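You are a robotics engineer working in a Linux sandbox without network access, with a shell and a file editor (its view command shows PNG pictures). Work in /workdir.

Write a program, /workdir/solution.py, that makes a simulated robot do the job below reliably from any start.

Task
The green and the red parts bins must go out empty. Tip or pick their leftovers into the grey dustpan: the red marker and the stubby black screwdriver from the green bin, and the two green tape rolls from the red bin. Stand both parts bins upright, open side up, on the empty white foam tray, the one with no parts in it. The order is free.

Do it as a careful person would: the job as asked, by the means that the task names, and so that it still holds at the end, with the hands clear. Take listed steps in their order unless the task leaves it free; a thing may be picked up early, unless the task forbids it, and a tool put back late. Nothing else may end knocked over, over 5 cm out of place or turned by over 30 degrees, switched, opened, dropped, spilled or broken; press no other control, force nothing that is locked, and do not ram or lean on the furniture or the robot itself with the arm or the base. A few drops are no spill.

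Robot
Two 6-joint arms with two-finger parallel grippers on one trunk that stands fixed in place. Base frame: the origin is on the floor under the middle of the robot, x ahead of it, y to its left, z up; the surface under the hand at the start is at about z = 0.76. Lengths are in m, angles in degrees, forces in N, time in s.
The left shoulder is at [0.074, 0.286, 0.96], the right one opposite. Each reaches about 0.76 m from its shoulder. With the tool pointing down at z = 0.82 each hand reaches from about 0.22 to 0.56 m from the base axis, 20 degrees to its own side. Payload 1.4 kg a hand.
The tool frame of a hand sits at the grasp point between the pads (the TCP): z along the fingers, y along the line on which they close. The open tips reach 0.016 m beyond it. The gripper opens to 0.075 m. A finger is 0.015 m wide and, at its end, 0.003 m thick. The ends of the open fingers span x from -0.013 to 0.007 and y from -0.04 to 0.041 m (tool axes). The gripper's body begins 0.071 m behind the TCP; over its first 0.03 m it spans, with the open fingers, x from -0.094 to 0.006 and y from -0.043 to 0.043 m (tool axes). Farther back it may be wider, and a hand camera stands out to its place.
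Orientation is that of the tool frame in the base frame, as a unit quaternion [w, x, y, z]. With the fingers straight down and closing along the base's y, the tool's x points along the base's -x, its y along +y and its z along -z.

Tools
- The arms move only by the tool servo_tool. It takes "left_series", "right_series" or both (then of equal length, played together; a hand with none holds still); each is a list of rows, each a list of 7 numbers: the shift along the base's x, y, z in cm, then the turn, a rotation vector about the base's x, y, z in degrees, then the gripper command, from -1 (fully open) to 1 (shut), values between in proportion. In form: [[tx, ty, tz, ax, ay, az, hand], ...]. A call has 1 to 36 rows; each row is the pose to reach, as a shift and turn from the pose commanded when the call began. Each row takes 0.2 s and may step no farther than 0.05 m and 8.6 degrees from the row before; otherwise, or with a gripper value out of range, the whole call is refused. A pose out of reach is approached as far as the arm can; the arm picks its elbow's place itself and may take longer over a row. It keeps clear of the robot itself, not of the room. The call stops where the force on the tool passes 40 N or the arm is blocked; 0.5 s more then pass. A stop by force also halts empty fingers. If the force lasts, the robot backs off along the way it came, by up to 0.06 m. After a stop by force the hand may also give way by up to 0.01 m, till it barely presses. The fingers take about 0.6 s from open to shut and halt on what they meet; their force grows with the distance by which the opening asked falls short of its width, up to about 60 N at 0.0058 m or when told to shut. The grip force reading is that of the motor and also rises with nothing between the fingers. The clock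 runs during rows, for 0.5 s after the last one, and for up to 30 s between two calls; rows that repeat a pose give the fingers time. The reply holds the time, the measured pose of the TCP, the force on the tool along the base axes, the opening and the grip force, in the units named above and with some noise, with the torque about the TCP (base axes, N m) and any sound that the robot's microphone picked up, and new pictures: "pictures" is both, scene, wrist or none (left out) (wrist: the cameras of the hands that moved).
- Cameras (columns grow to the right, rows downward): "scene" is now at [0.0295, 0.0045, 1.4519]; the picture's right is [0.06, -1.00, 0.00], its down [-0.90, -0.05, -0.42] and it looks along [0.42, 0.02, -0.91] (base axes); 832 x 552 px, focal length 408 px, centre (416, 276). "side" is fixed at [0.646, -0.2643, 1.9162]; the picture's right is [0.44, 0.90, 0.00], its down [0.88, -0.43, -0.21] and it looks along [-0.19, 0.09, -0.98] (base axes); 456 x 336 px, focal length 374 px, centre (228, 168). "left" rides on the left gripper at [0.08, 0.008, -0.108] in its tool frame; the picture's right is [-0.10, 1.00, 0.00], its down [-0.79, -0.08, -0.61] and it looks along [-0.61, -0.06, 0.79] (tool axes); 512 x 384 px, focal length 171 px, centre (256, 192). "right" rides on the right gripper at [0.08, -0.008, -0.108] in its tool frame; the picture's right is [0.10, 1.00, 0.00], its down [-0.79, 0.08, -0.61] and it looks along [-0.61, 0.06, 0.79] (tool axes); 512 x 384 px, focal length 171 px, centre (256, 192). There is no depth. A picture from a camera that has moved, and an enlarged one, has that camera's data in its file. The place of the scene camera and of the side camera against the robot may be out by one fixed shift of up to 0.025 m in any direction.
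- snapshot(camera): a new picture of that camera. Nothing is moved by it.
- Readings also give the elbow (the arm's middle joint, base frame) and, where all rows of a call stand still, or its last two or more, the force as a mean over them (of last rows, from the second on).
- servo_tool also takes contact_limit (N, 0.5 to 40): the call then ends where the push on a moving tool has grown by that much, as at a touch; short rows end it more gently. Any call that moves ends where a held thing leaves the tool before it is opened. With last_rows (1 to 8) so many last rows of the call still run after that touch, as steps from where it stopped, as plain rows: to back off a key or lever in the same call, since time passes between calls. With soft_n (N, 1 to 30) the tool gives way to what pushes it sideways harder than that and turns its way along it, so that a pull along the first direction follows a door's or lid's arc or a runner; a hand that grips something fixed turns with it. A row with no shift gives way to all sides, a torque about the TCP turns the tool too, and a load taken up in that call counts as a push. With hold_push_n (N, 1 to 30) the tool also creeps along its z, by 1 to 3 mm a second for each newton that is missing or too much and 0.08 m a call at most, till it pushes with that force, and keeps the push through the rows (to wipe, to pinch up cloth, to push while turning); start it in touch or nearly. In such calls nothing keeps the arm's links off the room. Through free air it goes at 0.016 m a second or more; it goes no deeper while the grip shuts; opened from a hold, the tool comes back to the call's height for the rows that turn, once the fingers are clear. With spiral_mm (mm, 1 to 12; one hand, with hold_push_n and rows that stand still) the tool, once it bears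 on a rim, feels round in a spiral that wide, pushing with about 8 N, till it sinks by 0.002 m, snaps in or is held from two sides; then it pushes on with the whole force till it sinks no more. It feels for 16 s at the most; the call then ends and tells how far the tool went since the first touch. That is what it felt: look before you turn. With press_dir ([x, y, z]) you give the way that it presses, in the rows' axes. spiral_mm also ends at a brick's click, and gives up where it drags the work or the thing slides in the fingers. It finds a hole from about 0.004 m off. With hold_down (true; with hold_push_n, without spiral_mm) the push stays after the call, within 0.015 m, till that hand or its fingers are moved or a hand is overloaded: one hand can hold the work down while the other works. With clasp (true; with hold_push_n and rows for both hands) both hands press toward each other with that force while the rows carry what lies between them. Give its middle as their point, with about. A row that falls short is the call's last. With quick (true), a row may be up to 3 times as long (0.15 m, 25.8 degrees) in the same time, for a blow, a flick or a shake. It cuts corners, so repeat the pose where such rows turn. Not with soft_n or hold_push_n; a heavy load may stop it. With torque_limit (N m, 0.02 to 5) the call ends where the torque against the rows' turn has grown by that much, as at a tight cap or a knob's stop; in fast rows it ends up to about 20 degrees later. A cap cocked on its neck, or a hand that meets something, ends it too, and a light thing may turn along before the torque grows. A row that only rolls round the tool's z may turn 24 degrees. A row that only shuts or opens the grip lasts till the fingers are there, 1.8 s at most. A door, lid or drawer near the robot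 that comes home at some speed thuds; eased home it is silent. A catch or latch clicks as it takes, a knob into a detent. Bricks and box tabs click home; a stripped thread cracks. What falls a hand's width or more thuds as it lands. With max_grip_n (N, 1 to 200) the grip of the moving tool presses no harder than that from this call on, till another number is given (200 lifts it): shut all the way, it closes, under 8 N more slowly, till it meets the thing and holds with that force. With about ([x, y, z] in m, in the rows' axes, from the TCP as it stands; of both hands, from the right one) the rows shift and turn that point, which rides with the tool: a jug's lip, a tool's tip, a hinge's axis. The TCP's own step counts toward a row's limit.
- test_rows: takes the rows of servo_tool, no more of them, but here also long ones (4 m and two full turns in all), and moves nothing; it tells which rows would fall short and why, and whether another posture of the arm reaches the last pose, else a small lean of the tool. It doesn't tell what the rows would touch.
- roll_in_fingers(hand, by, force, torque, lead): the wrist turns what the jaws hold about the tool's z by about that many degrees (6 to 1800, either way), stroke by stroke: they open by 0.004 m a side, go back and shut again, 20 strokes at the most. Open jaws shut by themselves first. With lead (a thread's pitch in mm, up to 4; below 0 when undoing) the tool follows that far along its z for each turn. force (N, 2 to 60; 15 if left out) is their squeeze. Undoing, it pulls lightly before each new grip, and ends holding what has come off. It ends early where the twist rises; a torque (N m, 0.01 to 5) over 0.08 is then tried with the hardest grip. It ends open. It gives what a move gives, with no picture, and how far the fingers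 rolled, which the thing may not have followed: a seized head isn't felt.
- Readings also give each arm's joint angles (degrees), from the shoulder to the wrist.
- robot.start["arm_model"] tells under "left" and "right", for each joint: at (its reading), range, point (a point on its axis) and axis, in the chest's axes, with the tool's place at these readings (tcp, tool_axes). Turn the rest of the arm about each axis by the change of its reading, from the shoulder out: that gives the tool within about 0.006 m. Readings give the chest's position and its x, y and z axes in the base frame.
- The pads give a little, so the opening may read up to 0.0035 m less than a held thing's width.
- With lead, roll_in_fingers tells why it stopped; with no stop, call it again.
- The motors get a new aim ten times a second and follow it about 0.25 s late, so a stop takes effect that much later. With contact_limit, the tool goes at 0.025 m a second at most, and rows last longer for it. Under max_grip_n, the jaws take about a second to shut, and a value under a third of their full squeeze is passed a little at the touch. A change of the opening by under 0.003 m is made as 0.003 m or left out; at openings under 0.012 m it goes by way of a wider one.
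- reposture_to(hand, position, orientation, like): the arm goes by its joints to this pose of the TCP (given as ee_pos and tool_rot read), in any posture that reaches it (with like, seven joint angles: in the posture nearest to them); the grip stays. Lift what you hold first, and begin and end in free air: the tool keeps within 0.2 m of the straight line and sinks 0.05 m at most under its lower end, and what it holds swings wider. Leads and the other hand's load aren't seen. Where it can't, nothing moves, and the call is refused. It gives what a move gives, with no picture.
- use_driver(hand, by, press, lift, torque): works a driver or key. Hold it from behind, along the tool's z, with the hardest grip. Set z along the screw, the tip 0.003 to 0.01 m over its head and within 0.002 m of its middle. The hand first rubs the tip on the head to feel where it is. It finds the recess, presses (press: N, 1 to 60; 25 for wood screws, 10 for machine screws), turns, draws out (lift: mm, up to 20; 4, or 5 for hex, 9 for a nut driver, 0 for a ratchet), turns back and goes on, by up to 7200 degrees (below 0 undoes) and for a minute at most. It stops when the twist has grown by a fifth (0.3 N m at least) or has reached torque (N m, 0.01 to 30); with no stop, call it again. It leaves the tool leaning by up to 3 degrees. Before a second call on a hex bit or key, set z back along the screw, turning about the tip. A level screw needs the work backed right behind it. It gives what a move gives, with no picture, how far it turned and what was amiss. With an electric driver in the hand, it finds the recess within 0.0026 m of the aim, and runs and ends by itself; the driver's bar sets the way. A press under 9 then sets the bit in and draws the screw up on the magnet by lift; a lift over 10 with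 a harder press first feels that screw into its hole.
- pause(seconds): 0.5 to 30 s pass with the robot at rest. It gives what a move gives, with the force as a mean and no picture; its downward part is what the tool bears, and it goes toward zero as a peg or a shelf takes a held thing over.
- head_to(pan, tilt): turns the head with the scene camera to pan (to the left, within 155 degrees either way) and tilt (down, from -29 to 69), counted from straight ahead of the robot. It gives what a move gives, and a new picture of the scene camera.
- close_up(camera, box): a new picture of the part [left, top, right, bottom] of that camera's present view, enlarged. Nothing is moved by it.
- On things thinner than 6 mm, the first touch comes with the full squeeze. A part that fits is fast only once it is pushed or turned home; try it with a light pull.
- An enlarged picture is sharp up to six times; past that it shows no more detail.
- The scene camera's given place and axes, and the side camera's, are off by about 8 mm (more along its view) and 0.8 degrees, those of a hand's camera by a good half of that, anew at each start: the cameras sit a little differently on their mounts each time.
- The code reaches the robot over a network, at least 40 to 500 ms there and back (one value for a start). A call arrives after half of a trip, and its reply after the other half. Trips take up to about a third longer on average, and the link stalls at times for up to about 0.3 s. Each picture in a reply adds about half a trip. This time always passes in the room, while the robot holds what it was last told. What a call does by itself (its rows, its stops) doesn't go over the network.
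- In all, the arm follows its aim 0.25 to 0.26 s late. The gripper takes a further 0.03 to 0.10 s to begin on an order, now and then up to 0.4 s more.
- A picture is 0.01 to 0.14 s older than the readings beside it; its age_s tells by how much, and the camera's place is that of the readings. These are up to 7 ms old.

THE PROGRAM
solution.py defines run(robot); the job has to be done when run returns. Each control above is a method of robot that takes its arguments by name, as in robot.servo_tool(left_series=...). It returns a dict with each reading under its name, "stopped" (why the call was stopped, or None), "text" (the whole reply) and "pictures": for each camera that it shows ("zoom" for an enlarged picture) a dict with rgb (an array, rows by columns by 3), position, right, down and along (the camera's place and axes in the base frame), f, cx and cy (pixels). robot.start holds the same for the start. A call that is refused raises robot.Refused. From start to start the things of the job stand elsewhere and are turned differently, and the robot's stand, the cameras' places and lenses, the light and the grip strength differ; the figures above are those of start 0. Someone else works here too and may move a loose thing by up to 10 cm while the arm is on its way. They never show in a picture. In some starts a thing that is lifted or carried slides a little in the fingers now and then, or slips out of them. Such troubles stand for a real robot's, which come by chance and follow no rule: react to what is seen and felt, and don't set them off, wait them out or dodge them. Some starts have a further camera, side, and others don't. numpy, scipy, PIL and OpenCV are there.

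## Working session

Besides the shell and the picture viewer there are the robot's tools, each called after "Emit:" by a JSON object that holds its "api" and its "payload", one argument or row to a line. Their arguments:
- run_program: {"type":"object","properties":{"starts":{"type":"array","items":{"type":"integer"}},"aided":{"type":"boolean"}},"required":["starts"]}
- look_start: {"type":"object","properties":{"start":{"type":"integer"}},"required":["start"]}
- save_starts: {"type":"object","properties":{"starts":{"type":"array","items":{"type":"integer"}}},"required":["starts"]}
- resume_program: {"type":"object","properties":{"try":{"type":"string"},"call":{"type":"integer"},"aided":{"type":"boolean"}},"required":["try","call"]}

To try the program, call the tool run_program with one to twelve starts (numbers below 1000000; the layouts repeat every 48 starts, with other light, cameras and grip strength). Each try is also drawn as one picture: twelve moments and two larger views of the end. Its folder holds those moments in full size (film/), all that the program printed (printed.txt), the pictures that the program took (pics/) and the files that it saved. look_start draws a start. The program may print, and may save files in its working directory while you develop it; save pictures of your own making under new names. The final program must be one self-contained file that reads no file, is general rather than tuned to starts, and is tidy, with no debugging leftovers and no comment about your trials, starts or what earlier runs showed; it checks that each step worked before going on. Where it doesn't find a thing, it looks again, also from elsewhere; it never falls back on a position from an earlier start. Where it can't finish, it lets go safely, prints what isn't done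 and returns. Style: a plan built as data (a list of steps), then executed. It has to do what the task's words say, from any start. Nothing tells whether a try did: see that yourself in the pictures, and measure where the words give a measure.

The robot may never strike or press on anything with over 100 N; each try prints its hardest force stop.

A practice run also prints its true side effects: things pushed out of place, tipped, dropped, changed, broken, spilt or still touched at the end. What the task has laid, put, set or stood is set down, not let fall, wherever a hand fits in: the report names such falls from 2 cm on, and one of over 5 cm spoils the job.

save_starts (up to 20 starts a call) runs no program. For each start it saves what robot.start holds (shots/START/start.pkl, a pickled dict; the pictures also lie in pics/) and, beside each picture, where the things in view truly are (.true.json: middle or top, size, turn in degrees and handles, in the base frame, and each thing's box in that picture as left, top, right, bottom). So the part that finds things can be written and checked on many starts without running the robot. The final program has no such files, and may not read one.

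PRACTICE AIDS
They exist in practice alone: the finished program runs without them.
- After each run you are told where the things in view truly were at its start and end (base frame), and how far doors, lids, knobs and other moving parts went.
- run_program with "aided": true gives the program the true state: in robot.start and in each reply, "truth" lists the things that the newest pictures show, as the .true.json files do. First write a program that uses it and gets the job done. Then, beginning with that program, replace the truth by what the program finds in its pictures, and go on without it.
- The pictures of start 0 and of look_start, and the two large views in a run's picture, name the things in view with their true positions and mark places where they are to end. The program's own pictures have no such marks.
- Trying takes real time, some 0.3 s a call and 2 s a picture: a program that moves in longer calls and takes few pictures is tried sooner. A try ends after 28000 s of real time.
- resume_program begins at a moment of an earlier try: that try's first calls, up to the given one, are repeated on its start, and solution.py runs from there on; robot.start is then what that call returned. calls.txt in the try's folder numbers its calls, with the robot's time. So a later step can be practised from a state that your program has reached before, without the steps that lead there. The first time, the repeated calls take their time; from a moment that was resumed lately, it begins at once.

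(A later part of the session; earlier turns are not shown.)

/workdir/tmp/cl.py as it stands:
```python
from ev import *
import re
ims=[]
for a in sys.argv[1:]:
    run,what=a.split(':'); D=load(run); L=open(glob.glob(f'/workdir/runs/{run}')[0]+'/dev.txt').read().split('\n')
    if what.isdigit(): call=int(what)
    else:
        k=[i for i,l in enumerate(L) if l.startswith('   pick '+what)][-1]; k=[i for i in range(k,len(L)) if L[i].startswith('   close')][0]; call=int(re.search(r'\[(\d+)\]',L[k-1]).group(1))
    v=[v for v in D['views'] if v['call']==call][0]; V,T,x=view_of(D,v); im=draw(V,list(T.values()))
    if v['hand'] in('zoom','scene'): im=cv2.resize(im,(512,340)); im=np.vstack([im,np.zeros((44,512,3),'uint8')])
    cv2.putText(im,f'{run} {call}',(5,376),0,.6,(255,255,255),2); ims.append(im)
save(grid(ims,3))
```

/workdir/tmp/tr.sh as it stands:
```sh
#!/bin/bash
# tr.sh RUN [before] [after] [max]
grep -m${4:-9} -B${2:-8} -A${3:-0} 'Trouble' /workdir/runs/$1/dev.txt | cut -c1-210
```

Emit:
{"api": "run_program", "payload": {
  "starts": [0,3,6,8,13,15,16,18],
  "aided": true
}}

```text
start 0: the program ran to its end; ended at 665 s after 309 calls; force stops 0; side effects: none; picture: runs/018_start0/film.png
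truly, at the start (base frame, m): stubby screwdriver middle [0.43, -0.153, 0.78], turned 90.0 degrees; dustpan middle [0.382, 0.262, 0.792], turned 0.0 degrees; marker pen middle [0.345, -0.153, 0.773], turned -180.0 degrees; insulating tape middle [0.35, 0.017, 0.773], turned -88.0 degrees; insulating tape middle [0.45, 0.021, 0.773], turned -88.0 degrees; green parts bin middle [0.365, -0.153, 0.822], turned 90.0 degrees; side base tray top [0.46, -0.47, 0.78], turned -90.0 degrees; red reject bin middle [0.4, 0.019, 0.822], turned -88.0 degrees; side base tray middle [0.46, -0.47, 0.774], turned -90.0 degrees
truly, at the end (base frame, m): stubby screwdriver middle [0.428, 0.187, 0.78], turned -1.0 degrees; dustpan middle [0.382, 0.262, 0.792], turned 0.0 degrees; marker pen middle [0.354, 0.007, 0.773], turned 51.0 degrees; insulating tape middle [0.458, 0.262, 0.774], turned -137.0 degrees; insulating tape middle [0.411, 0.318, 0.773], turned -75.0 degrees; green parts bin middle [0.377, -0.005, 0.822], turned -5.0 degrees; side base tray top [0.46, -0.47, 0.779], turned -90.0 degrees; red reject bin middle [0.429, -0.559, 0.842], turned -90.0 degrees; side base tray middle [0.46, -0.47, 0.774], turned -90.0 degrees; tester's power switch middle [0.63, 0.55, 0.81], turned to -12.0 degrees (shut -12.0, open 12.0); green test button middle [0.63, 0.59, 0.812], slid to -0.0 (shut 0.0, open 0.003); power supply plug middle [0.68, 0.402, 0.805], turned -90.0 degrees; speaker tester middle [0.65, 0.61, 0.79], turned -90.0 degrees
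truly, parts that move: tester's power switch turns from -12 (shut) to 12 (open) degrees: -12 at the start, -12 to -12 on the way, -12 at the end; green test button slides from 0 (shut) to 3 (open) mm: -0 at the start, -0 to -0 on the way, -0 at the end; bench scale tare button slides from 0 (shut) to 2 (open) mm: -0 at the start, -0 to -0 on the way, -0 at the end; screwdriver trigger turns from 0 (shut) to 5 (open) degrees: -0 at the start, -0 to -0 on the way, -0 at the end; screwdriver bit turns from 0 (shut) to 360 (open) degrees: -0 at the start, -0 to -0 on the way, -0 at the end
[4] CHAOS ('push', 'tape', 1, 0.05)
[122] CHAOS ('push', 'marker', 1, 0.066)
[295] Trouble: the green bin is not empty
[297] Trouble: the green bin is not empty
[299] Trouble: the green bin is not empty
[301] Trouble: the green bin is not empty
[303] Trouble: the green bin is not empty
[305] Trouble: the green bin is not empty
[307] Trouble: the green bin is not empty
[309] Not done: the marker into the dustpan; the green bin onto the tray
[309] END pics 91 cpu 104

start 3: the program ran to its end; ended at 570 s after 273 calls; force stops 0; side effects: none; picture: runs/018_start3/film.png
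truly, at the start (base frame, m): stubby screwdriver middle [0.445, -0.12, 0.78], turned -90.0 degrees; dustpan middle [0.482, 0.312, 0.792], turned 0.0 degrees; marker pen middle [0.53, -0.12, 0.773], turned 0.0 degrees; insulating tape middle [0.542, 0.096, 0.773], turned 89.0 degrees; insulating tape middle [0.442, 0.097, 0.773], turned 89.0 degrees; green parts bin middle [0.51, -0.12, 0.822], turned -90.0 degrees; side base tray top [0.56, -0.42, 0.78], turned -90.0 degrees; red reject bin middle [0.492, 0.097, 0.822], turned 89.0 degrees; side base tray middle [0.56, -0.42, 0.774], turned -90.0 degrees
truly, at the end (base frame, m): stubby screwdriver middle [0.514, 0.231, 0.78], turned -12.0 degrees; dustpan middle [0.483, 0.312, 0.792], turned 0.0 degrees; marker pen middle [0.529, 0.259, 0.772], turned -24.0 degrees; insulating tape middle [0.51, 0.366, 0.773], turned 105.0 degrees; insulating tape middle [0.561, 0.307, 0.774], turned -166.0 degrees; green parts bin middle [0.556, -0.335, 0.842], turned -90.0 degrees; side base tray top [0.56, -0.42, 0.779], turned -90.0 degrees; red reject bin middle [0.527, -0.504, 0.842], turned 90.0 degrees; side base tray middle [0.56, -0.42, 0.774], turned -90.0 degrees
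truly, parts that move: tester's power switch turns from -12 (shut) to 12 (open) degrees: -12 at the start, -12 to -12 on the way, -12 at the end; green test button slides from 0 (shut) to 3 (open) mm: -0 at the start, -0 to -0 on the way, -0 at the end; bench scale tare button slides from 0 (shut) to 2 (open) mm: -0 at the start, -0 to -0 on the way, -0 at the end; screwdriver bit turns from 0 (shut) to 360 (open) degrees: -0 at the start, -0 to -0 on the way, -0 at the end; screwdriver trigger turns from 0 (shut) to 5 (open) degrees: -0 at the start, -0 to -0 on the way, -0 at the end
[65] Trouble: the right arm stopped: stopped in row 16 (right hand): the held thing left the tool; the commanded pose is now
[133] CHAOS ('push', 'marker', -1, 0.066)
[192] CHAOS ('push', 'screwdriver', 1, 0.05)
[273] All done.
[273] END pics 73 cpu 56

start 6: the program ran to its end; ended at 567 s after 251 calls; force stops 0; side effects: none; picture: runs/018_start6/film.png
truly, at the start (base frame, m): stubby screwdriver middle [0.445, -0.07, 0.78], turned -90.0 degrees; dustpan middle [0.483, 0.362, 0.792], turned 0.0 degrees; marker pen middle [0.53, -0.07, 0.773], turned 0.0 degrees; insulating tape middle [0.467, 0.103, 0.773], turned -81.0 degrees; insulating tape middle [0.565, 0.118, 0.773], turned -81.0 degrees; green parts bin middle [0.51, -0.07, 0.822], turned -90.0 degrees; side base tray top [0.56, -0.37, 0.78], turned -90.0 degrees; red reject bin middle [0.516, 0.111, 0.822], turned -81.0 degrees; side base tray middle [0.56, -0.37, 0.774], turned -90.0 degrees
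truly, at the end (base frame, m): stubby screwdriver middle [0.544, 0.339, 0.78], turned 4.0 degrees; dustpan middle [0.483, 0.362, 0.792], turned 0.0 degrees; marker pen middle [0.548, 0.304, 0.772], turned 32.0 degrees; insulating tape middle [0.472, 0.306, 0.773], turned -134.0 degrees; insulating tape middle [0.551, 0.395, 0.773], turned -150.0 degrees; green parts bin middle [0.558, -0.284, 0.842], turned -90.0 degrees; side base tray top [0.56, -0.37, 0.779], turned -90.0 degrees; red reject bin middle [0.528, -0.461, 0.842], turned -90.0 degrees
truly, parts that move: tester's power switch turns from -12 (shut) to 12 (open) degrees: -12 at the start, -12 to -12 on the way, -12 at the end; green test button slides from 0 (shut) to 3 (open) mm: -0 at the start, -0 to -0 on the way, -0 at the end; bench scale tare button slides from 0 (shut) to 2 (open) mm: -0 at the start, -0 to -0 on the way, -0 at the end; screwdriver bit turns from 0 (shut) to 360 (open) degrees: -0 at the start, -0 to -0 on the way, -0 at the end; screwdriver trigger turns from 0 (shut) to 5 (open) degrees: -0 at the start, -0 to -0 on the way, -0 at the end
[16] CHAOS ('drop', 'tape', 0.5)
[19] Trouble: (chaos) the held thing left the tool
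[114] CHAOS ('drop', 'marker', 0.5)
[117] Trouble: (chaos) the held thing left the tool
[251] All done.
[251] END pics 66 cpu 36

start 8: the program ran to its end; ended at 1146 s after 402 calls; force stops 0; side effects: none; picture: runs/018_start8/film.png
truly, at the start (base frame, m): stubby screwdriver middle [0.445, -0.17, 0.78], turned -90.0 degrees; dustpan middle [0.482, 0.262, 0.792], turned 0.0 degrees; marker pen middle [0.53, -0.17, 0.773], turned 0.0 degrees; insulating tape middle [0.514, 0.032, 0.773], turned -91.0 degrees; insulating tape middle [0.614, 0.03, 0.773], turned -91.0 degrees; green parts bin middle [0.51, -0.17, 0.822], turned -90.0 degrees; side base tray top [0.56, -0.47, 0.78], turned -90.0 degrees; red reject bin middle [0.564, 0.031, 0.822], turned -91.0 degrees; side base tray middle [0.56, -0.47, 0.774], turned -90.0 degrees
truly, at the end (base frame, m): stubby screwdriver middle [0.533, 0.108, 0.774], turned 7.0 degrees; dustpan middle [0.482, 0.262, 0.792], turned 0.0 degrees; marker pen middle [0.53, 0.229, 0.773], turned 0.0 degrees; insulating tape middle [0.426, 0.125, 0.791], turned 3.0 degrees; insulating tape middle [0.554, 0.29, 0.773], turned -170.0 degrees; green parts bin middle [0.561, -0.384, 0.842], turned -90.0 degrees; side base tray top [0.56, -0.47, 0.779], turned -90.0 degrees; red reject bin middle [0.526, -0.552, 0.842], turned -90.0 degrees; side base tray middle [0.56, -0.47, 0.774], turned -90.0 degrees
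truly, parts that move: tester's power switch turns from -12 (shut) to 12 (open) degrees: -12 at the start, -12 to -12 on the way, -12 at the end; green test button slides from 0 (shut) to 3 (open) mm: -0 at the start, -0 to -0 on the way, -0 at the end; bench scale tare button slides from 0 (shut) to 2 (open) mm: -0 at the start, -0 to -0 on the way, -0 at the end; screwdriver bit turns from 0 (shut) to 360 (open) degrees: -0 at the start, -0 to -0 on the way, -0 at the end; screwdriver trigger turns from 0 (shut) to 5 (open) degrees: -0 at the start, -0 to -0 on the way, -0 at the end
[25] Trouble: the fingers came down on the tape
[71] CHAOS ('drop', 'tape', 0.35)
[74] Trouble: (chaos) the held thing left the tool
[210] CHAOS ('drop', 'screwdriver', 0.55)
[213] Trouble: (chaos) the held thing left the tool
[228] Trouble: the hand has no room to take the screwdriver
[246] Trouble: the tape is not where it was
[264] Trouble: the tape is not where it was
[285] Trouble: cannot find the tape
[304] Trouble: the tape is not where it was
[325] Trouble: cannot find the tape
[344] Trouble: the tape is not where it was
[349] Trouble: the hand has no room to take the screwdriver
[354] Trouble: the hand has no room to take the screwdriver
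[359] Trouble: the hand has no room to take the screwdriver
[364] Trouble: the hand has no room to take the screwdriver
[369] Trouble: the hand has no room to take the screwdriver
[402] Not done: the other tape roll into the dustpan; the screwdriver into the dustpan
[402] END pics 132 cpu 135

start 13: the program ran to its end; ended at 500 s after 255 calls; force stops 0; side effects: none; picture: runs/018_start13/film.png
truly, at the start (base frame, m): stubby screwdriver middle [0.395, -0.07, 0.78], turned -90.0 degrees; dustpan middle [0.433, 0.362, 0.792], turned 0.0 degrees; marker pen middle [0.48, -0.07, 0.773], turned 0.0 degrees; insulating tape middle [0.579, 0.124, 0.773], turned 101.0 degrees; insulating tape middle [0.481, 0.106, 0.773], turned 101.0 degrees; green parts bin middle [0.46, -0.07, 0.822], turned -90.0 degrees; side base tray top [0.51, -0.37, 0.78], turned -90.0 degrees; red reject bin middle [0.53, 0.115, 0.822], turned 101.0 degrees; side base tray middle [0.51, -0.37, 0.774], turned -90.0 degrees
truly, at the end (base frame, m): stubby screwdriver middle [0.474, 0.273, 0.78], turned -1.0 degrees; dustpan middle [0.433, 0.362, 0.792], turned 0.0 degrees; marker pen middle [0.486, 0.317, 0.773], turned -1.0 degrees; insulating tape middle [0.463, 0.429, 0.773], turned -168.0 degrees; insulating tape middle [0.509, 0.372, 0.774], turned 54.0 degrees; green parts bin middle [0.483, -0.283, 0.842], turned -90.0 degrees; side base tray top [0.51, -0.37, 0.779], turned -90.0 degrees; red reject bin middle [0.473, -0.45, 0.842], turned 87.0 degrees; side base tray middle [0.51, -0.37, 0.774], turned -90.0 degrees
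truly, parts that move: tester's power switch turns from -12 (shut) to 12 (open) degrees: -12 at the start, -12 to -12 on the way, -12 at the end; green test button slides from 0 (shut) to 3 (open) mm: -0 at the start, -0 to -0 on the way, -0 at the end; bench scale tare button slides from 0 (shut) to 2 (open) mm: -0 at the start, -0 to -0 on the way, -0 at the end; screwdriver bit turns from 0 (shut) to 360 (open) degrees: -0 at the start, -0 to -0 on the way, -0 at the end; screwdriver trigger turns from 0 (shut) to 5 (open) degrees: -0 at the start, -0 to -0 on the way, -0 at the end
[59] CHAOS ('late', 'red bin', 0.06)
[74] Trouble: the red bin is not where it was
[166] CHAOS ('bin', 'green bin', (0.03, 0.04), 10)
[169] Trouble: the green bin is not where it was
[255] All done.
[255] END pics 68 cpu 39

start 15: the program ran to its end; ended at 522 s after 227 calls; force stops 0; side effects: none; picture: runs/018_start15/film.png
truly, at the start (base frame, m): stubby screwdriver middle [0.395, -0.07, 0.78], turned -90.0 degrees; dustpan middle [0.433, 0.362, 0.792], turned 0.0 degrees; marker pen middle [0.48, -0.07, 0.773], turned 0.0 degrees; insulating tape middle [0.589, 0.117, 0.773], turned 92.0 degrees; insulating tape middle [0.489, 0.115, 0.773], turned 92.0 degrees; green parts bin middle [0.46, -0.07, 0.822], turned -90.0 degrees; side base tray top [0.51, -0.37, 0.78], turned -90.0 degrees; red reject bin middle [0.539, 0.116, 0.822], turned 92.0 degrees; side base tray middle [0.51, -0.37, 0.774], turned -90.0 degrees
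truly, at the end (base frame, m): stubby screwdriver middle [0.466, 0.336, 0.787], turned 9.0 degrees; dustpan middle [0.433, 0.362, 0.792], turned 0.0 degrees; marker pen middle [0.479, 0.272, 0.773], turned -15.0 degrees; insulating tape middle [0.48, 0.386, 0.773], turned -168.0 degrees; insulating tape middle [0.509, 0.32, 0.774], turned -4.0 degrees; green parts bin middle [0.473, -0.334, 0.842], turned -89.0 degrees; side base tray top [0.51, -0.37, 0.779], turned -90.0 degrees; red reject bin middle [0.504, -0.503, 0.846], turned 92.0 degrees; side base tray middle [0.51, -0.37, 0.774], turned -90.0 degrees
truly, parts that move: tester's power switch turns from -12 (shut) to 12 (open) degrees: -12 at the start, -12 to -12 on the way, -12 at the end; green test button slides from 0 (shut) to 3 (open) mm: -0 at the start, -0 to -0 on the way, -0 at the end; bench scale tare button slides from 0 (shut) to 2 (open) mm: -0 at the start, -0 to -0 on the way, -0 at the end; screwdriver bit turns from 0 (shut) to 360 (open) degrees: -0 at the start, -0 to -0 on the way, -0 at the end; screwdriver trigger turns from 0 (shut) to 5 (open) degrees: -0 at the start, -0 to -0 on the way, -0 at the end
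[41] CHAOS ('pan', 'tape', (0.04, -0.05), 0)
[95] CHAOS ('tray', 'red bin', (0.03, -0.06), 0)
[129] CHAOS ('pan', 'marker', (-0.05, 0.06), 12)
[227] All done.
[227] END pics 61 cpu 36

start 16: the program ran to its end; ended at 661 s after 288 calls; force stops 0; side effects: none; picture: runs/018_start16/film.png
truly, at the start (base frame, m): stubby screwdriver middle [0.418, -0.115, 0.78], turned -91.0 degrees; dustpan middle [0.432, 0.312, 0.792], turned 0.0 degrees; marker pen middle [0.503, -0.118, 0.773], turned -1.0 degrees; insulating tape middle [0.41, 0.07, 0.773], turned -90.0 degrees; insulating tape middle [0.51, 0.07, 0.773], turned -90.0 degrees; green parts bin middle [0.483, -0.117, 0.822], turned -91.0 degrees; side base tray top [0.51, -0.42, 0.78], turned -90.0 degrees; red reject bin middle [0.46, 0.07, 0.822], turned -90.0 degrees; side base tray middle [0.51, -0.42, 0.774], turned -90.0 degrees
truly, at the end (base frame, m): stubby screwdriver middle [0.463, 0.235, 0.78], turned 0.0 degrees; dustpan middle [0.433, 0.312, 0.792], turned 0.0 degrees; marker pen middle [0.486, 0.26, 0.772], turned -15.0 degrees; insulating tape middle [0.453, 0.364, 0.773], turned -91.0 degrees; insulating tape middle [0.513, 0.319, 0.774], turned -140.0 degrees; green parts bin middle [0.499, -0.289, 0.847], turned -90.0 degrees; side base tray top [0.51, -0.42, 0.779], turned -90.0 degrees; red reject bin middle [0.474, -0.503, 0.842], turned -90.0 degrees; side base tray middle [0.51, -0.42, 0.774], turned -90.0 degrees; tester's power switch middle [0.68, 0.6, 0.81], turned to -12.0 degrees (shut -12.0, open 12.0); green test button middle [0.68, 0.64, 0.812], slid to -0.0 (shut 0.0, open 0.003)
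truly, parts that move: tester's power switch turns from -12 (shut) to 12 (open) degrees: -12 at the start, -12 to -12 on the way, -12 at the end; green test button slides from 0 (shut) to 3 (open) mm: -0 at the start, -0 to -0 on the way, -0 at the end; bench scale tare button slides from 0 (shut) to 2 (open) mm: -0 at the start, -0 to -0 on the way, -0 at the end; screwdriver bit turns from 0 (shut) to 360 (open) degrees: -0 at the start, -0 to -0 on the way, -0 at the end; screwdriver trigger turns from 0 (shut) to 5 (open) degrees: -0 at the start, -0 to -0 on the way, -0 at the end
[63] CHAOS ('fall', 'red bin', 0.04)
[67] Trouble: (chaos) the held thing left the tool
[270] CHAOS ('falltray', 'green bin')
[272] Trouble: (chaos) the held thing left the tool
[276] Trouble: no hand can take the green bin to the tray
[278] Trouble: no hand can take the green bin to the tray
[280] Trouble: no hand can take the green bin to the tray
[282] Trouble: no hand can take the green bin to the tray
[284] Trouble: no hand can take the green bin to the tray
[286] Trouble: no hand can take the green bin to the tray
[288] Not done: the green bin onto the tray
[288] END pics 95 cpu 74

start 18: the program ran to its end; ended at 709 s after 337 calls; force stops 0; side effects: none; picture: runs/018_start18/film.png
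truly, at the start (base frame, m): stubby screwdriver middle [0.445, -0.07, 0.78], turned -90.0 degrees; dustpan middle [0.482, 0.363, 0.792], turned 0.0 degrees; marker pen middle [0.53, -0.07, 0.773], turned 0.0 degrees; insulating tape middle [0.524, 0.125, 0.773], turned -101.0 degrees; insulating tape middle [0.622, 0.105, 0.773], turned -101.0 degrees; green parts bin middle [0.51, -0.07, 0.822], turned -90.0 degrees; side base tray top [0.56, -0.37, 0.78], turned -90.0 degrees; red reject bin middle [0.573, 0.115, 0.822], turned -101.0 degrees; side base tray middle [0.56, -0.37, 0.774], turned -90.0 degrees
truly, at the end (base frame, m): stubby screwdriver middle [0.53, 0.29, 0.78], turned 6.0 degrees; dustpan middle [0.482, 0.363, 0.792], turned 0.0 degrees; marker pen middle [0.545, 0.324, 0.774], turned -21.0 degrees; insulating tape middle [0.511, 0.421, 0.773], turned -70.0 degrees; insulating tape middle [0.562, 0.366, 0.774], turned -140.0 degrees; green parts bin middle [0.558, -0.282, 0.842], turned -90.0 degrees; side base tray top [0.56, -0.37, 0.779], turned -90.0 degrees; red reject bin middle [0.556, -0.459, 0.842], turned -90.0 degrees; side base tray middle [0.56, -0.37, 0.774], turned -90.0 degrees
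truly, parts that move: tester's power switch turns from -12 (shut) to 12 (open) degrees: -12 at the start, -12 to -12 on the way, -12 at the end; green test button slides from 0 (shut) to 3 (open) mm: -0 at the start, -0 to -0 on the way, -0 at the end; bench scale tare button slides from 0 (shut) to 2 (open) mm: -0 at the start, -0 to -0 on the way, -0 at the end; screwdriver bit turns from 0 (shut) to 360 (open) degrees: -0 at the start, -0 to -0 on the way, -0 at the end; screwdriver trigger turns from 0 (shut) to 5 (open) degrees: -0 at the start, -0 to -0 on the way, -0 at the end
[114] CHAOS ('late', 'green bin', -0.06)
[126] Trouble: the green bin is not where it was
[172] CHAOS ('drop', 'marker', 0.7)
[175] Trouble: (chaos) the held thing left the tool
[211] CHAOS ('push', 'screwdriver', -1, 0.05)
[337] All done.
[337] END pics 89 cpu 74
```

```bash
cd /workdir/tmp; ./tr.sh 018_start3 8 6 1; python3 q.py 018_start3 63 64 65 66 67 68 69 70 2>&1 | cut -c1-260; cat q.py
```

```text
  [55] look tra 0.93/14 red 0.94/153 gre 0.97/89 dus 1.00/28 d [-5.3 -6.1 -0.9] [-3.   1.7  2.8]
   settle [ 0.0007 -0.0014 -0.    ] 0.6
  [57] look tra 1.00/8 red 0.95/146 gre 0.96/81 dus 1.00/8 d [ 0.9 -0.6 -0.8] [-0.1 -0.5 -0.2]
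   settle [-0.0006  0.0008  0.002 ] 0.1
   lower None [0.001  0.0004 0.0024] [-1.6, -1.4, 2.5]
   recheck 0.95 0.003
   width 0.003
  [65] !! [] stopped in row 16 (right hand): the held thing left the tool; the commanded pose is now the measured one
Trouble: the right arm stopped: stopped in row 16 (right hand): the held thing left the tool; the commanded pose is now the measured one
   search red bin 0.9
  [68] survey tra 0.99/105 red 0.99/93 gre 1.00/68 dus 0.92/135 | tra 0.559,-0.423,0 red 0.414,0.023,3 gre 0.506,-0.128,-177 dus 0.475,0.308,0 edge 0.366
  [69]   dus/ta 0.030,0.054,0 s0.93 | dus/ta 0.081,-0.005,0 s0.93 | gre/ma -0.021,0.006,178 s0.98 | gre/sc 0.067,0.002,81 s0.75 |
Next: the red bin onto the tray
   carry red bin 2.9 right [-0.06  -0.073  0.103] 0.03 [-0.028 -0.09   0.02 ] 0 tilt 35
  [72] look tra 0.90/51 red 0.90/154 gre 0.94/121 dus 0.89/38 d [0.6 1.  0. ] [ 0.3 -0.2  0. ]
63 snapshot {'camera': 'scene'}
Traceback (most recent call last):
  File "/workdir/tmp/q.py", line 6, in <module>
    print('   ',r['stopped'],'t',r['t'],r['left_ee_pos'],r['left_width'],r['left_grasp_force'],r['left_contact_force'], '|', r['right_width'],r['right_grasp_force'])
                                 ~^^^^^
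KeyError: 't'
from ev import *
D=load(sys.argv[1])
for k in map(int,sys.argv[2:]):
    c=D['log'][k-1]; r=c['reply']
    print(k,c['name'],{a:(b if 'series' not in a else (len(b),np.round(b[-1],1))) for a,b in c['kw'].items()})
    print('   ',r['stopped'],'t',r['t'],r['left_ee_pos'],r['left_width'],r['left_grasp_force'],r['left_contact_force'], '|', r['right_width'],r['right_grasp_force'])
    print('   ',[l for l in r['text'].split('\n') if not l.startswith(('left_','right_','t:','chest','head'))][:6])
```

```bash
cd /workdir/tmp; grep -n "CHAOS" -A14 ../runs/018_start15/dev.txt | cut -c1-200; grep "survey\|search" ../runs/018_start15/dev.txt | cut -c1-200
```

```text
36:CHAOS ('pan', 'tape', (0.04, -0.05), 0)
37-   drop tape 1.8 [0.035 0.065 0.003] 105.00000000000001
38-  [43] look dus 0.40/122 d [ 18.8 -14.7  -3.9] [-2.5 -3.4  0.5]
39-  [45] look dus 0.42/152 d [ 1.9 -1.4  3.7] [-0.4 -0.6  0.2]
40-   settle [ 0.0001  0.0012 -0.0004] 0.2
41-   lower None [ 0.0004 -0.0009  0.0017] [2.9, 0.1, 3.8]
42-   search dustpan 0.79
43-  [53] survey tra 0.96/104 red 0.80/100 gre 0.85/95 dus 0.88/104 | tra 0.522,-0.359,-0 red 0.433,0.131,2 gre 0.469,-0.063,180 dus 0.445,0.361,-0 edge 0.334
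44-  [54]   dus/ta 0.050,0.025,0 s0.95 | red/ta -0.053,0.000,0 s0.92 | gre/ma -0.023,-0.000,180 s0.97 | gre/sc 0.063,0.005,85 s0.86 |
45-Next: the other tape roll into the dustpan
46-  [56] look tra 0.87/30 red 0.96/82 gre 0.96/70 dus 0.75/130 d [-22.4  19.8   2.4] [ 1.4  4.4 -0.4]
47-  [56]   red/ta -0.051,-0.000,0 s0.95 |
48-   pick tape 1.0 0.075 0
49-   settle [-0.0002  0.0003 -0.0003] 0.1
50-  [60] look tra 0.87/30 red 0.98/110 gre 0.94/70 dus 0.73/128 d [ 0.2  0.7 -0.5] [0.1 0.1 0.1]
--
78:CHAOS ('tray', 'red bin', (0.03, -0.06), 0)
79-  [98] hold 0.83/82 d [-1.3  0.7 -0.1] [ 1.1 -0.   0.2] w 0.0029
80-  [99] watch tra 0.62/210 red 0.76/233 gre 0.63/106 d [ 8.6 -8.9 -8.2] [-0.9  3.8  1.4]
81-   settle [ 0.0002  0.0001 -0.0006] 0.1
82-  [102] hold 0.85/82 d [ 0.5  0.7 -0.3] [ 1.2 -0.2  0.4] w 0.0029
83-  [103] watch tra 0.66/216 red 0.83/213 gre 0.66/94 d [0.4 4.4 3.7] [-1.5  1.1 -0.9]
84-   settle [-0.0008  0.0021 -0.0035] 0.7
85-   lower None [-0.0009  0.0001  0.0012] [-0.9, -0.1, 0.4]
86-   search red bin 0.79
87-  [113] survey tra 0.70/94 red 0.61/96 gre 0.87/99 dus 0.91/139 | tra 0.522,-0.405,-0 red 0.520,-0.500,2 gre 0.470,-0.064,-180 dus 0.445,0.362,-0 edge 0.334
88-  [114]   dus/ta 0.076,-0.042,0 s0.93 | dus/ta 0.050,0.024,0 s0.94 | gre/ma -0.023,-0.000,179 s0.98 | gre/sc 0.064,0.004,84 s0.85 |
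89-Next: the marker into the dustpan
90-  [117] look tra 0.94/18 red 0.89/28 gre 0.96/94 dus 0.98/65 d [-0.5 16.2 -3.6] [ 3.4 -0.8 -0.2]
91-  [117]   gre/ma -0.025,-0.001,180 s0.87 | old:gre/sc 0.064,0.004,84 s0.85 |
92-   pick marker 0.6 0.046 0
--
104:CHAOS ('pan', 'marker', (-0.05, 0.06), 12)
105-   drop marker 9.2 [ 0.045 -0.09   0.003] -15.000000000000002
106-  [131] look gre 0.81/62 dus 0.30/103 d [-38.9  10.5  29.9] [-0.8  2.2  1.1]
107-   search dustpan 0.86
108-  [132] look gre 0.98/64 dus 0.95/143 d [-3.  -9.5  1.7] [-3.   0.7 -1. ]
109-   drop marker 9.1 [ 0.045 -0.09   0.003] -15.000000000000002
110-  [134] look red 0.44/18 gre 1.00/82 dus 0.93/123 d [ 0.8 -0.8 -2.5] [ 0.4 -0.6  0.5]
111-   settle [-0.0009  0.0001 -0.0009] 0.3
112-   lower None [ 0.0047 -0.0011  0.0025] [-1.2, 0.1, 4.8]
113-   search red bin 0.79
114-  [141] survey tra 0.70/94 red 0.61/95 gre 0.97/104 dus 0.91/139 | tra 0.522,-0.404,-0 red 0.520,-0.499,2 gre 0.477,-0.052,-175 dus 0.445,0.362,-0 edge 0.334
115-  [142]   dus/ta 0.076,-0.042,0 s0.93 | dus/ta 0.050,0.024,0 s0.93 | dus/ma 0.051,-0.085,-15 s0.78 | gre/sc 0.062,0.009,93 s0.73 |
116-Next: the screwdriver into the dustpan
117-   carry green bin 0.1 right [0.    0.073 0.095] 0.03 [ 0.11 -0.01  0.  ] -175 tilt 18
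118-  [144] look tra 0.61/64 red 0.71/24 gre 0.97/107 dus 0.99/72 d [-6.9  7.4 10.2] [-0.2 -1.7  0.1]
   search tray 0.86
   search red bin 0.84
   search green bin 0.76
   search dustpan 0.86
  [3] survey tra 0.96/104 red 0.97/103 gre 0.87/97 dus 0.91/138 | tra 0.522,-0.359,-0 red 0.553,0.118,2 gre 0.470,-0.063,-180 dus 0.445,0.361,-0 edge 0.334
  [28] survey tra 0.96/104 red 0.80/99 gre 0.83/95 dus 0.88/104 | tra 0.522,-0.359,-0 red 0.433,0.131,2 gre 0.469,-0.063,179 dus 0.445,0.361,-0 edge 0.334
   search dustpan 0.79
  [53] survey tra 0.96/104 red 0.80/100 gre 0.85/95 dus 0.88/104 | tra 0.522,-0.359,-0 red 0.433,0.131,2 gre 0.469,-0.063,180 dus 0.445,0.361,-0 edge 0.334
  [78] survey tra 0.96/104 red 0.80/100 gre 0.83/95 dus 0.88/104 | tra 0.522,-0.359,-0 red 0.433,0.131,2 gre 0.469,-0.063,179 dus 0.445,0.361,-0 edge 0.334
   search red bin 0.79
  [113] survey tra 0.70/94 red 0.61/96 gre 0.87/99 dus 0.91/139 | tra 0.522,-0.405,-0 red 0.520,-0.500,2 gre 0.470,-0.064,-180 dus 0.445,0.362,-0 edge 0.334
   search dustpan 0.86
   search red bin 0.79
  [141] survey tra 0.70/94 red 0.61/95 gre 0.97/104 dus 0.91/139 | tra 0.522,-0.404,-0 red 0.520,-0.499,2 gre 0.477,-0.052,-175 dus 0.445,0.362,-0 edge 0.334
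   search red bin 0.79
  [164] survey tra 0.64/94 red 0.62/96 gre 1.00/87 dus 0.91/139 | tra 0.522,-0.403,-0 red 0.520,-0.500,2 gre 0.442,-0.009,-174 dus 0.445,0.362,0 edge 0.334
   search red bin 0.79
  [193] survey tra 0.63/94 red 0.62/96 gre 0.98/87 dus 0.90/139 | tra 0.522,-0.403,-0 red 0.520,-0.499,2 gre 0.442,-0.009,-174 dus 0.445,0.362,-0 edge 0.334
   search green bin 0.96
  [226] survey tra 0.61/80 red 0.85/67 gre 0.61/89 dus 0.91/139 | tra 0.522,-0.403,-0 red 0.517,-0.493,1 gre 0.485,-0.324,178 dus 0.445,0.362,-0 edge 0.334
```

```bash
cd /workdir/tmp; sed -n '/CHAOS (.drop., .tape/,$p' ../runs/018_start8/dev.txt | grep -v "settle\|lower\|hold\|watch" | cut -c1-190 | awk 'NR<22 || (NR>68 && NR<104)'; python3 cl.py 018_start8:76 018_start8:215 018_start8:228 018_start8:246 018_start16:275 018_start0:158 2>&1 | tail -2; grep -n "survey" ../runs/018_start0/dev.txt | cut -c1-150 | head -20
```

```text
CHAOS ('drop', 'tape', 0.35)
   drop tape 1.7 [0.03  0.06  0.003] -120.00000000000001
Trouble: (chaos) the held thing left the tool
  [76] survey tra 1.00/78 red 0.94/71 gre 1.00/65 dus 0.83/108 | tra 0.570,-0.469,1 red 0.475,0.030,180 gre 0.515,-0.170,-179 dus 0.478,0.260,1 edge 0.368
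  [77]   dus/ta 0.012,-0.097,0 s0.84 | red/ta -0.049,-0.000,0 s0.97 | gre/ma -0.021,-0.000,180 s0.98 | gre/sc 0.067,0.006,81 s0.71 |
Next: the other tape roll into the dustpan
  [79] look tra 1.00/7 red 0.99/105 gre 0.98/42 dus 0.97/35 d [-0.5  3.8 -4.2] [-0.3  1.9  0. ]
  [79]   red/ta -0.052,0.000,0 s0.98 |
   pick tape 0.9 0.075 0
  [86] look red 0.96/57 d [-0.  -1.4  2.6] [ 0.3 -1.3 -0.1]
   close [] 0.28
   width 0.0613
   drop tape 0.0 [0.075 0.03  0.003] 105.00000000000001
  [97] look tra 0.88/8 red 0.74/57 gre 0.90/10 dus 0.54/139 d [-2.5 -5.5 -1.5] [-1.3  1.9 -0. ]
  [99] look tra 1.00/6 red 0.97/37 dus 0.58/156 d [-1.8  0.2  0.4] [ 0.  -0.3  0.1]
  [108] survey tra 1.00/78 red 0.94/71 gre 1.00/65 dus 0.84/107 | tra 0.570,-0.469,1 red 0.475,0.030,180 gre 0.515,-0.169,-179 dus 0.478,0.260,0 edge 0.368
  [109]   dus/ta 0.073,0.028,0 s0.94 | dus/ta 0.012,-0.097,0 s0.86 | gre/ma -0.021,-0.000,180 s0.98 | gre/sc 0.067,0.005,80 s0.73 |
Next: the red bin onto the tray
   carry red bin 2.4 right [0.06  0.073 0.103] 0.03 [-0.028 -0.09   0.02 ] 180 tilt 35
  [112] look tra 0.81/27 red 0.95/148 gre 0.95/130 dus 1.00/19 d [ 1.9 -1.7 -1.5] [ 2.   0.9 -4.4]
  [114] look tra 0.67/18 red 0.94/125 gre 0.93/120 dus 1.00/12 d [-0.4 -1.2  0.5] [0.3 0.2 0.2]
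  [228] look tra 0.97/40 red 0.00/1 gre 0.98/91 dus 0.99/98 d [-0.9  3.7  1.2] [-0.3 -0.6 -0.5]
  [228]   ben/sc 0.163,0.107,-2 s0.77 |
   pick screwdriver 54.1 0.06 0
Trouble: the hand has no room to take the screwdriver
  [230] survey tra 1.00/72 red 0.84/74 gre 0.99/73 dus 0.88/107 | tra 0.569,-0.468,1 red 0.538,-0.551,178 gre 0.479,0.010,-172 dus 0.478,0.261,1 edge 0.368
  [231]   dus/ta 0.074,0.026,0 s0.94 | dus/ma 0.053,-0.031,-1 s0.66 |
Next: the other tape roll into the dustpan
  [233] look tra 0.85/60 red 0.96/127 gre 0.95/42 d [ 1.1  7.1 -2.6] [ 1.3 -0.5  0.4]
  [233]   
  [236] look tra 1.00/29 gre 0.87/70 dus 0.97/149 d [ 0.  -2.5 -4.1] [-1.3  0.2  0. ]
  [236]   dus/ta 0.073,0.028,0 s0.92 | dus/ma 0.049,-0.032,-0 s0.76 |
  [238] look gre 0.83/35 dus 0.79/177 d [ 3.1 -0.3  3.6] [1.5 0.9 0.7]
  [238]   dus/ta 0.073,0.027,0 s0.98 | dus/ma 0.047,-0.032,-1 s0.72 |
  [240]   ben/sc 0.167,0.105,-2 s0.82 |
  [243] look tra 0.96/24 red 1.00/1 gre 0.82/130 dus 0.93/59 d [ 1.4 -0.5 -0. ] [ 1.1 -1.7  0.2]
  [243]   ben/ta 0.041,0.135,0 s0.54 | ben/sc 0.164,0.107,4 s0.83 |
  [246] look tra 1.00/15 gre 0.75/102 dus 0.78/162 d [-3.7  5.   0.6] [-1.1  1.  -0.7]
  [246]   ben/sc 0.168,0.108,-1 s0.69 |
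Trouble: the tape is not where it was
  [248] survey tra 1.00/72 red 0.82/74 gre 0.97/75 dus 0.87/106 | tra 0.569,-0.468,1 red 0.538,-0.551,178 gre 0.479,0.010,-172 dus 0.478,0.261,1 edge 0.368
  [249]   dus/ta 0.074,0.027,0 s0.95 | dus/ma 0.053,-0.031,-2 s0.66 |
Next: the other tape roll into the dustpan
  [251] look tra 0.77/62 red 0.96/129 gre 0.92/38 d [ 0.6  1.  -0.1] [-0.  -0.2 -0. ]
  [251]   
  [254] look tra 1.00/30 gre 0.89/71 dus 0.97/158 d [-0.2 -4.2 -4.2] [-1.5 -0.2 -0.1]
  [254]   dus/ta 0.073,0.028,0 s0.92 | dus/ma 0.049,-0.031,-0 s0.75 |
  [256] look gre 0.86/35 dus 0.78/180 d [ 3.1 -0.8  3.5] [1.5 1.1 0.6]
  [256]   dus/ta 0.074,0.027,0 s0.98 | dus/ma 0.046,-0.032,-1 s0.72 |
  [258]   ben/sc 0.168,0.105,-2 s0.82 |
  [261] look tra 0.96/24 red 1.00/1 gre 0.80/127 dus 0.91/58 d [ 2.3  2.7 -0.5] [ 1.1 -1.8  0.5]
  [261]   ben/ta 0.047,0.136,0 s0.55 | ben/sc 0.164,0.107,3 s0.83 |
  [264] look tra 1.00/12 gre 0.95/82 dus 0.83/167 d [-4.8  3.5  0.8] [-0.8  0.6 -0.5]
  [264]   ben/sc 0.168,0.108,1 s0.66 |
Trouble: the tape is not where it was
  [266] survey tra 1.00/72 red 0.84/74 gre 0.96/75 dus 0.86/106 | tra 0.569,-0.468,1 red 0.538,-0.551,178 gre 0.479,0.010,-172 dus 0.478,0.261,1 edge 0.368
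      ~~~~~~~~~~~~~~~~~~~~~~~~~~~~~~~~~~~~~~~~~~^^^
IndexError: list index out of range
5:  [3] survey tra 1.00/114 red 0.87/90 gre 0.69/98 dus 0.78/150 | tra 0.460,-0.475,0 red 0.396,0.013,-178 gre 0.361,-0.160,1 dus 0.374,0.256,0 edge 0
18:  [19] survey tra 0.98/115 red 0.98/90 gre 0.73/84 dus 0.77/151 | tra 0.460,-0.475,0 red 0.395,0.008,-176 gre 0.362,-0.160,1 dus 0.374,0.256,0 edge
37:  [47] survey tra 0.98/114 red 0.94/90 gre 0.73/84 dus 0.77/151 | tra 0.460,-0.475,0 red 0.395,0.008,-176 gre 0.362,-0.160,2 dus 0.374,0.256,0 edge
55:  [70] survey tra 0.98/114 red 0.93/90 gre 0.75/84 dus 0.79/150 | tra 0.460,-0.475,0 red 0.395,0.008,-176 gre 0.362,-0.160,1 dus 0.374,0.256,0 edge
76:  [99] survey tra 0.97/78 red 0.65/102 gre 0.82/99 dus 0.89/151 | tra 0.460,-0.475,0 red 0.430,-0.566,-179 gre 0.362,-0.160,1 dus 0.374,0.255,0 edg
92:  [121] survey tra 1.00/103 red 0.63/102 gre 0.89/95 dus 0.81/151 | tra 0.460,-0.475,0 red 0.429,-0.566,-179 gre 0.371,-0.008,-21 dus 0.374,0.256,1
106:  [136] survey tra 1.00/102 red 0.66/102 gre 0.90/94 dus 0.81/151 | tra 0.460,-0.475,0 red 0.430,-0.566,-179 gre 0.371,-0.017,-25 dus 0.374,0.256,
122:  [160] survey tra 1.00/102 red 0.63/102 gre 0.95/95 dus 0.89/148 | tra 0.460,-0.476,0 red 0.429,-0.566,-179 gre 0.372,-0.072,-40 dus 0.374,0.255,
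136:  [181] survey tra 1.00/102 red 0.62/102 gre 0.98/95 dus 0.89/149 | tra 0.460,-0.476,0 red 0.429,-0.566,-179 gre 0.372,-0.072,-40 dus 0.374,0.255,
153:  [204] survey tra 1.00/103 red 0.64/102 gre 0.87/95 dus 0.81/145 | tra 0.460,-0.475,0 red 0.430,-0.566,-179 gre 0.356,-0.008,-26 dus 0.374,0.256,
168:  [221] survey tra 1.00/102 red 0.65/102 gre 0.85/117 dus 0.80/151 | tra 0.460,-0.475,0 red 0.430,-0.566,-179 gre 0.358,0.001,-18 dus 0.374,0.256,
184:  [244] survey tra 1.00/102 red 0.64/102 gre 1.00/112 dus 0.90/147 | tra 0.460,-0.476,0 red 0.429,-0.566,-179 gre 0.359,-0.080,-79 dus 0.374,0.255
201:  [270] survey tra 1.00/102 red 0.65/102 gre 0.90/93 dus 0.88/134 | tra 0.460,-0.475,0 red 0.430,-0.566,-179 gre 0.373,-0.012,-95 dus 0.374,0.256,
222:  [294] survey tra 1.00/103 red 0.64/102 gre 0.90/93 dus 0.89/134 | tra 0.460,-0.475,0 red 0.430,-0.566,-179 gre 0.373,-0.012,-94 dus 0.374,0.256,
227:  [296] survey tra 1.00/102 red 0.65/102 gre 0.90/93 dus 0.89/133 | tra 0.460,-0.475,0 red 0.430,-0.566,-179 gre 0.373,-0.012,-95 dus 0.374,0.256,
232:  [298] survey tra 1.00/102 red 0.66/104 gre 0.90/93 dus 0.89/133 | tra 0.460,-0.475,0 red 0.430,-0.566,-179 gre 0.373,-0.012,-95 dus 0.374,0.256,
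237:  [300] survey tra 1.00/102 red 0.67/104 gre 0.90/93 dus 0.89/133 | tra 0.460,-0.475,0 red 0.430,-0.566,-179 gre 0.373,-0.012,-95 dus 0.374,0.256,
242:  [302] survey tra 1.00/102 red 0.65/104 gre 0.89/93 dus 0.89/134 | tra 0.460,-0.475,0 red 0.430,-0.566,-179 gre 0.373,-0.012,-95 dus 0.374,0.256,
247:  [304] survey tra 1.00/102 red 0.65/102 gre 0.91/93 dus 0.88/133 | tra 0.460,-0.475,0 red 0.430,-0.566,-179 gre 0.373,-0.012,-95 dus 0.374,0.256,
252:  [306] survey tra 1.00/102 red 0.66/102 gre 0.91/93 dus 0.89/133 | tra 0.460,-0.475,0 red 0.430,-0.566,-179 gre 0.373,-0.012,-95 dus 0.374,0.256,
```

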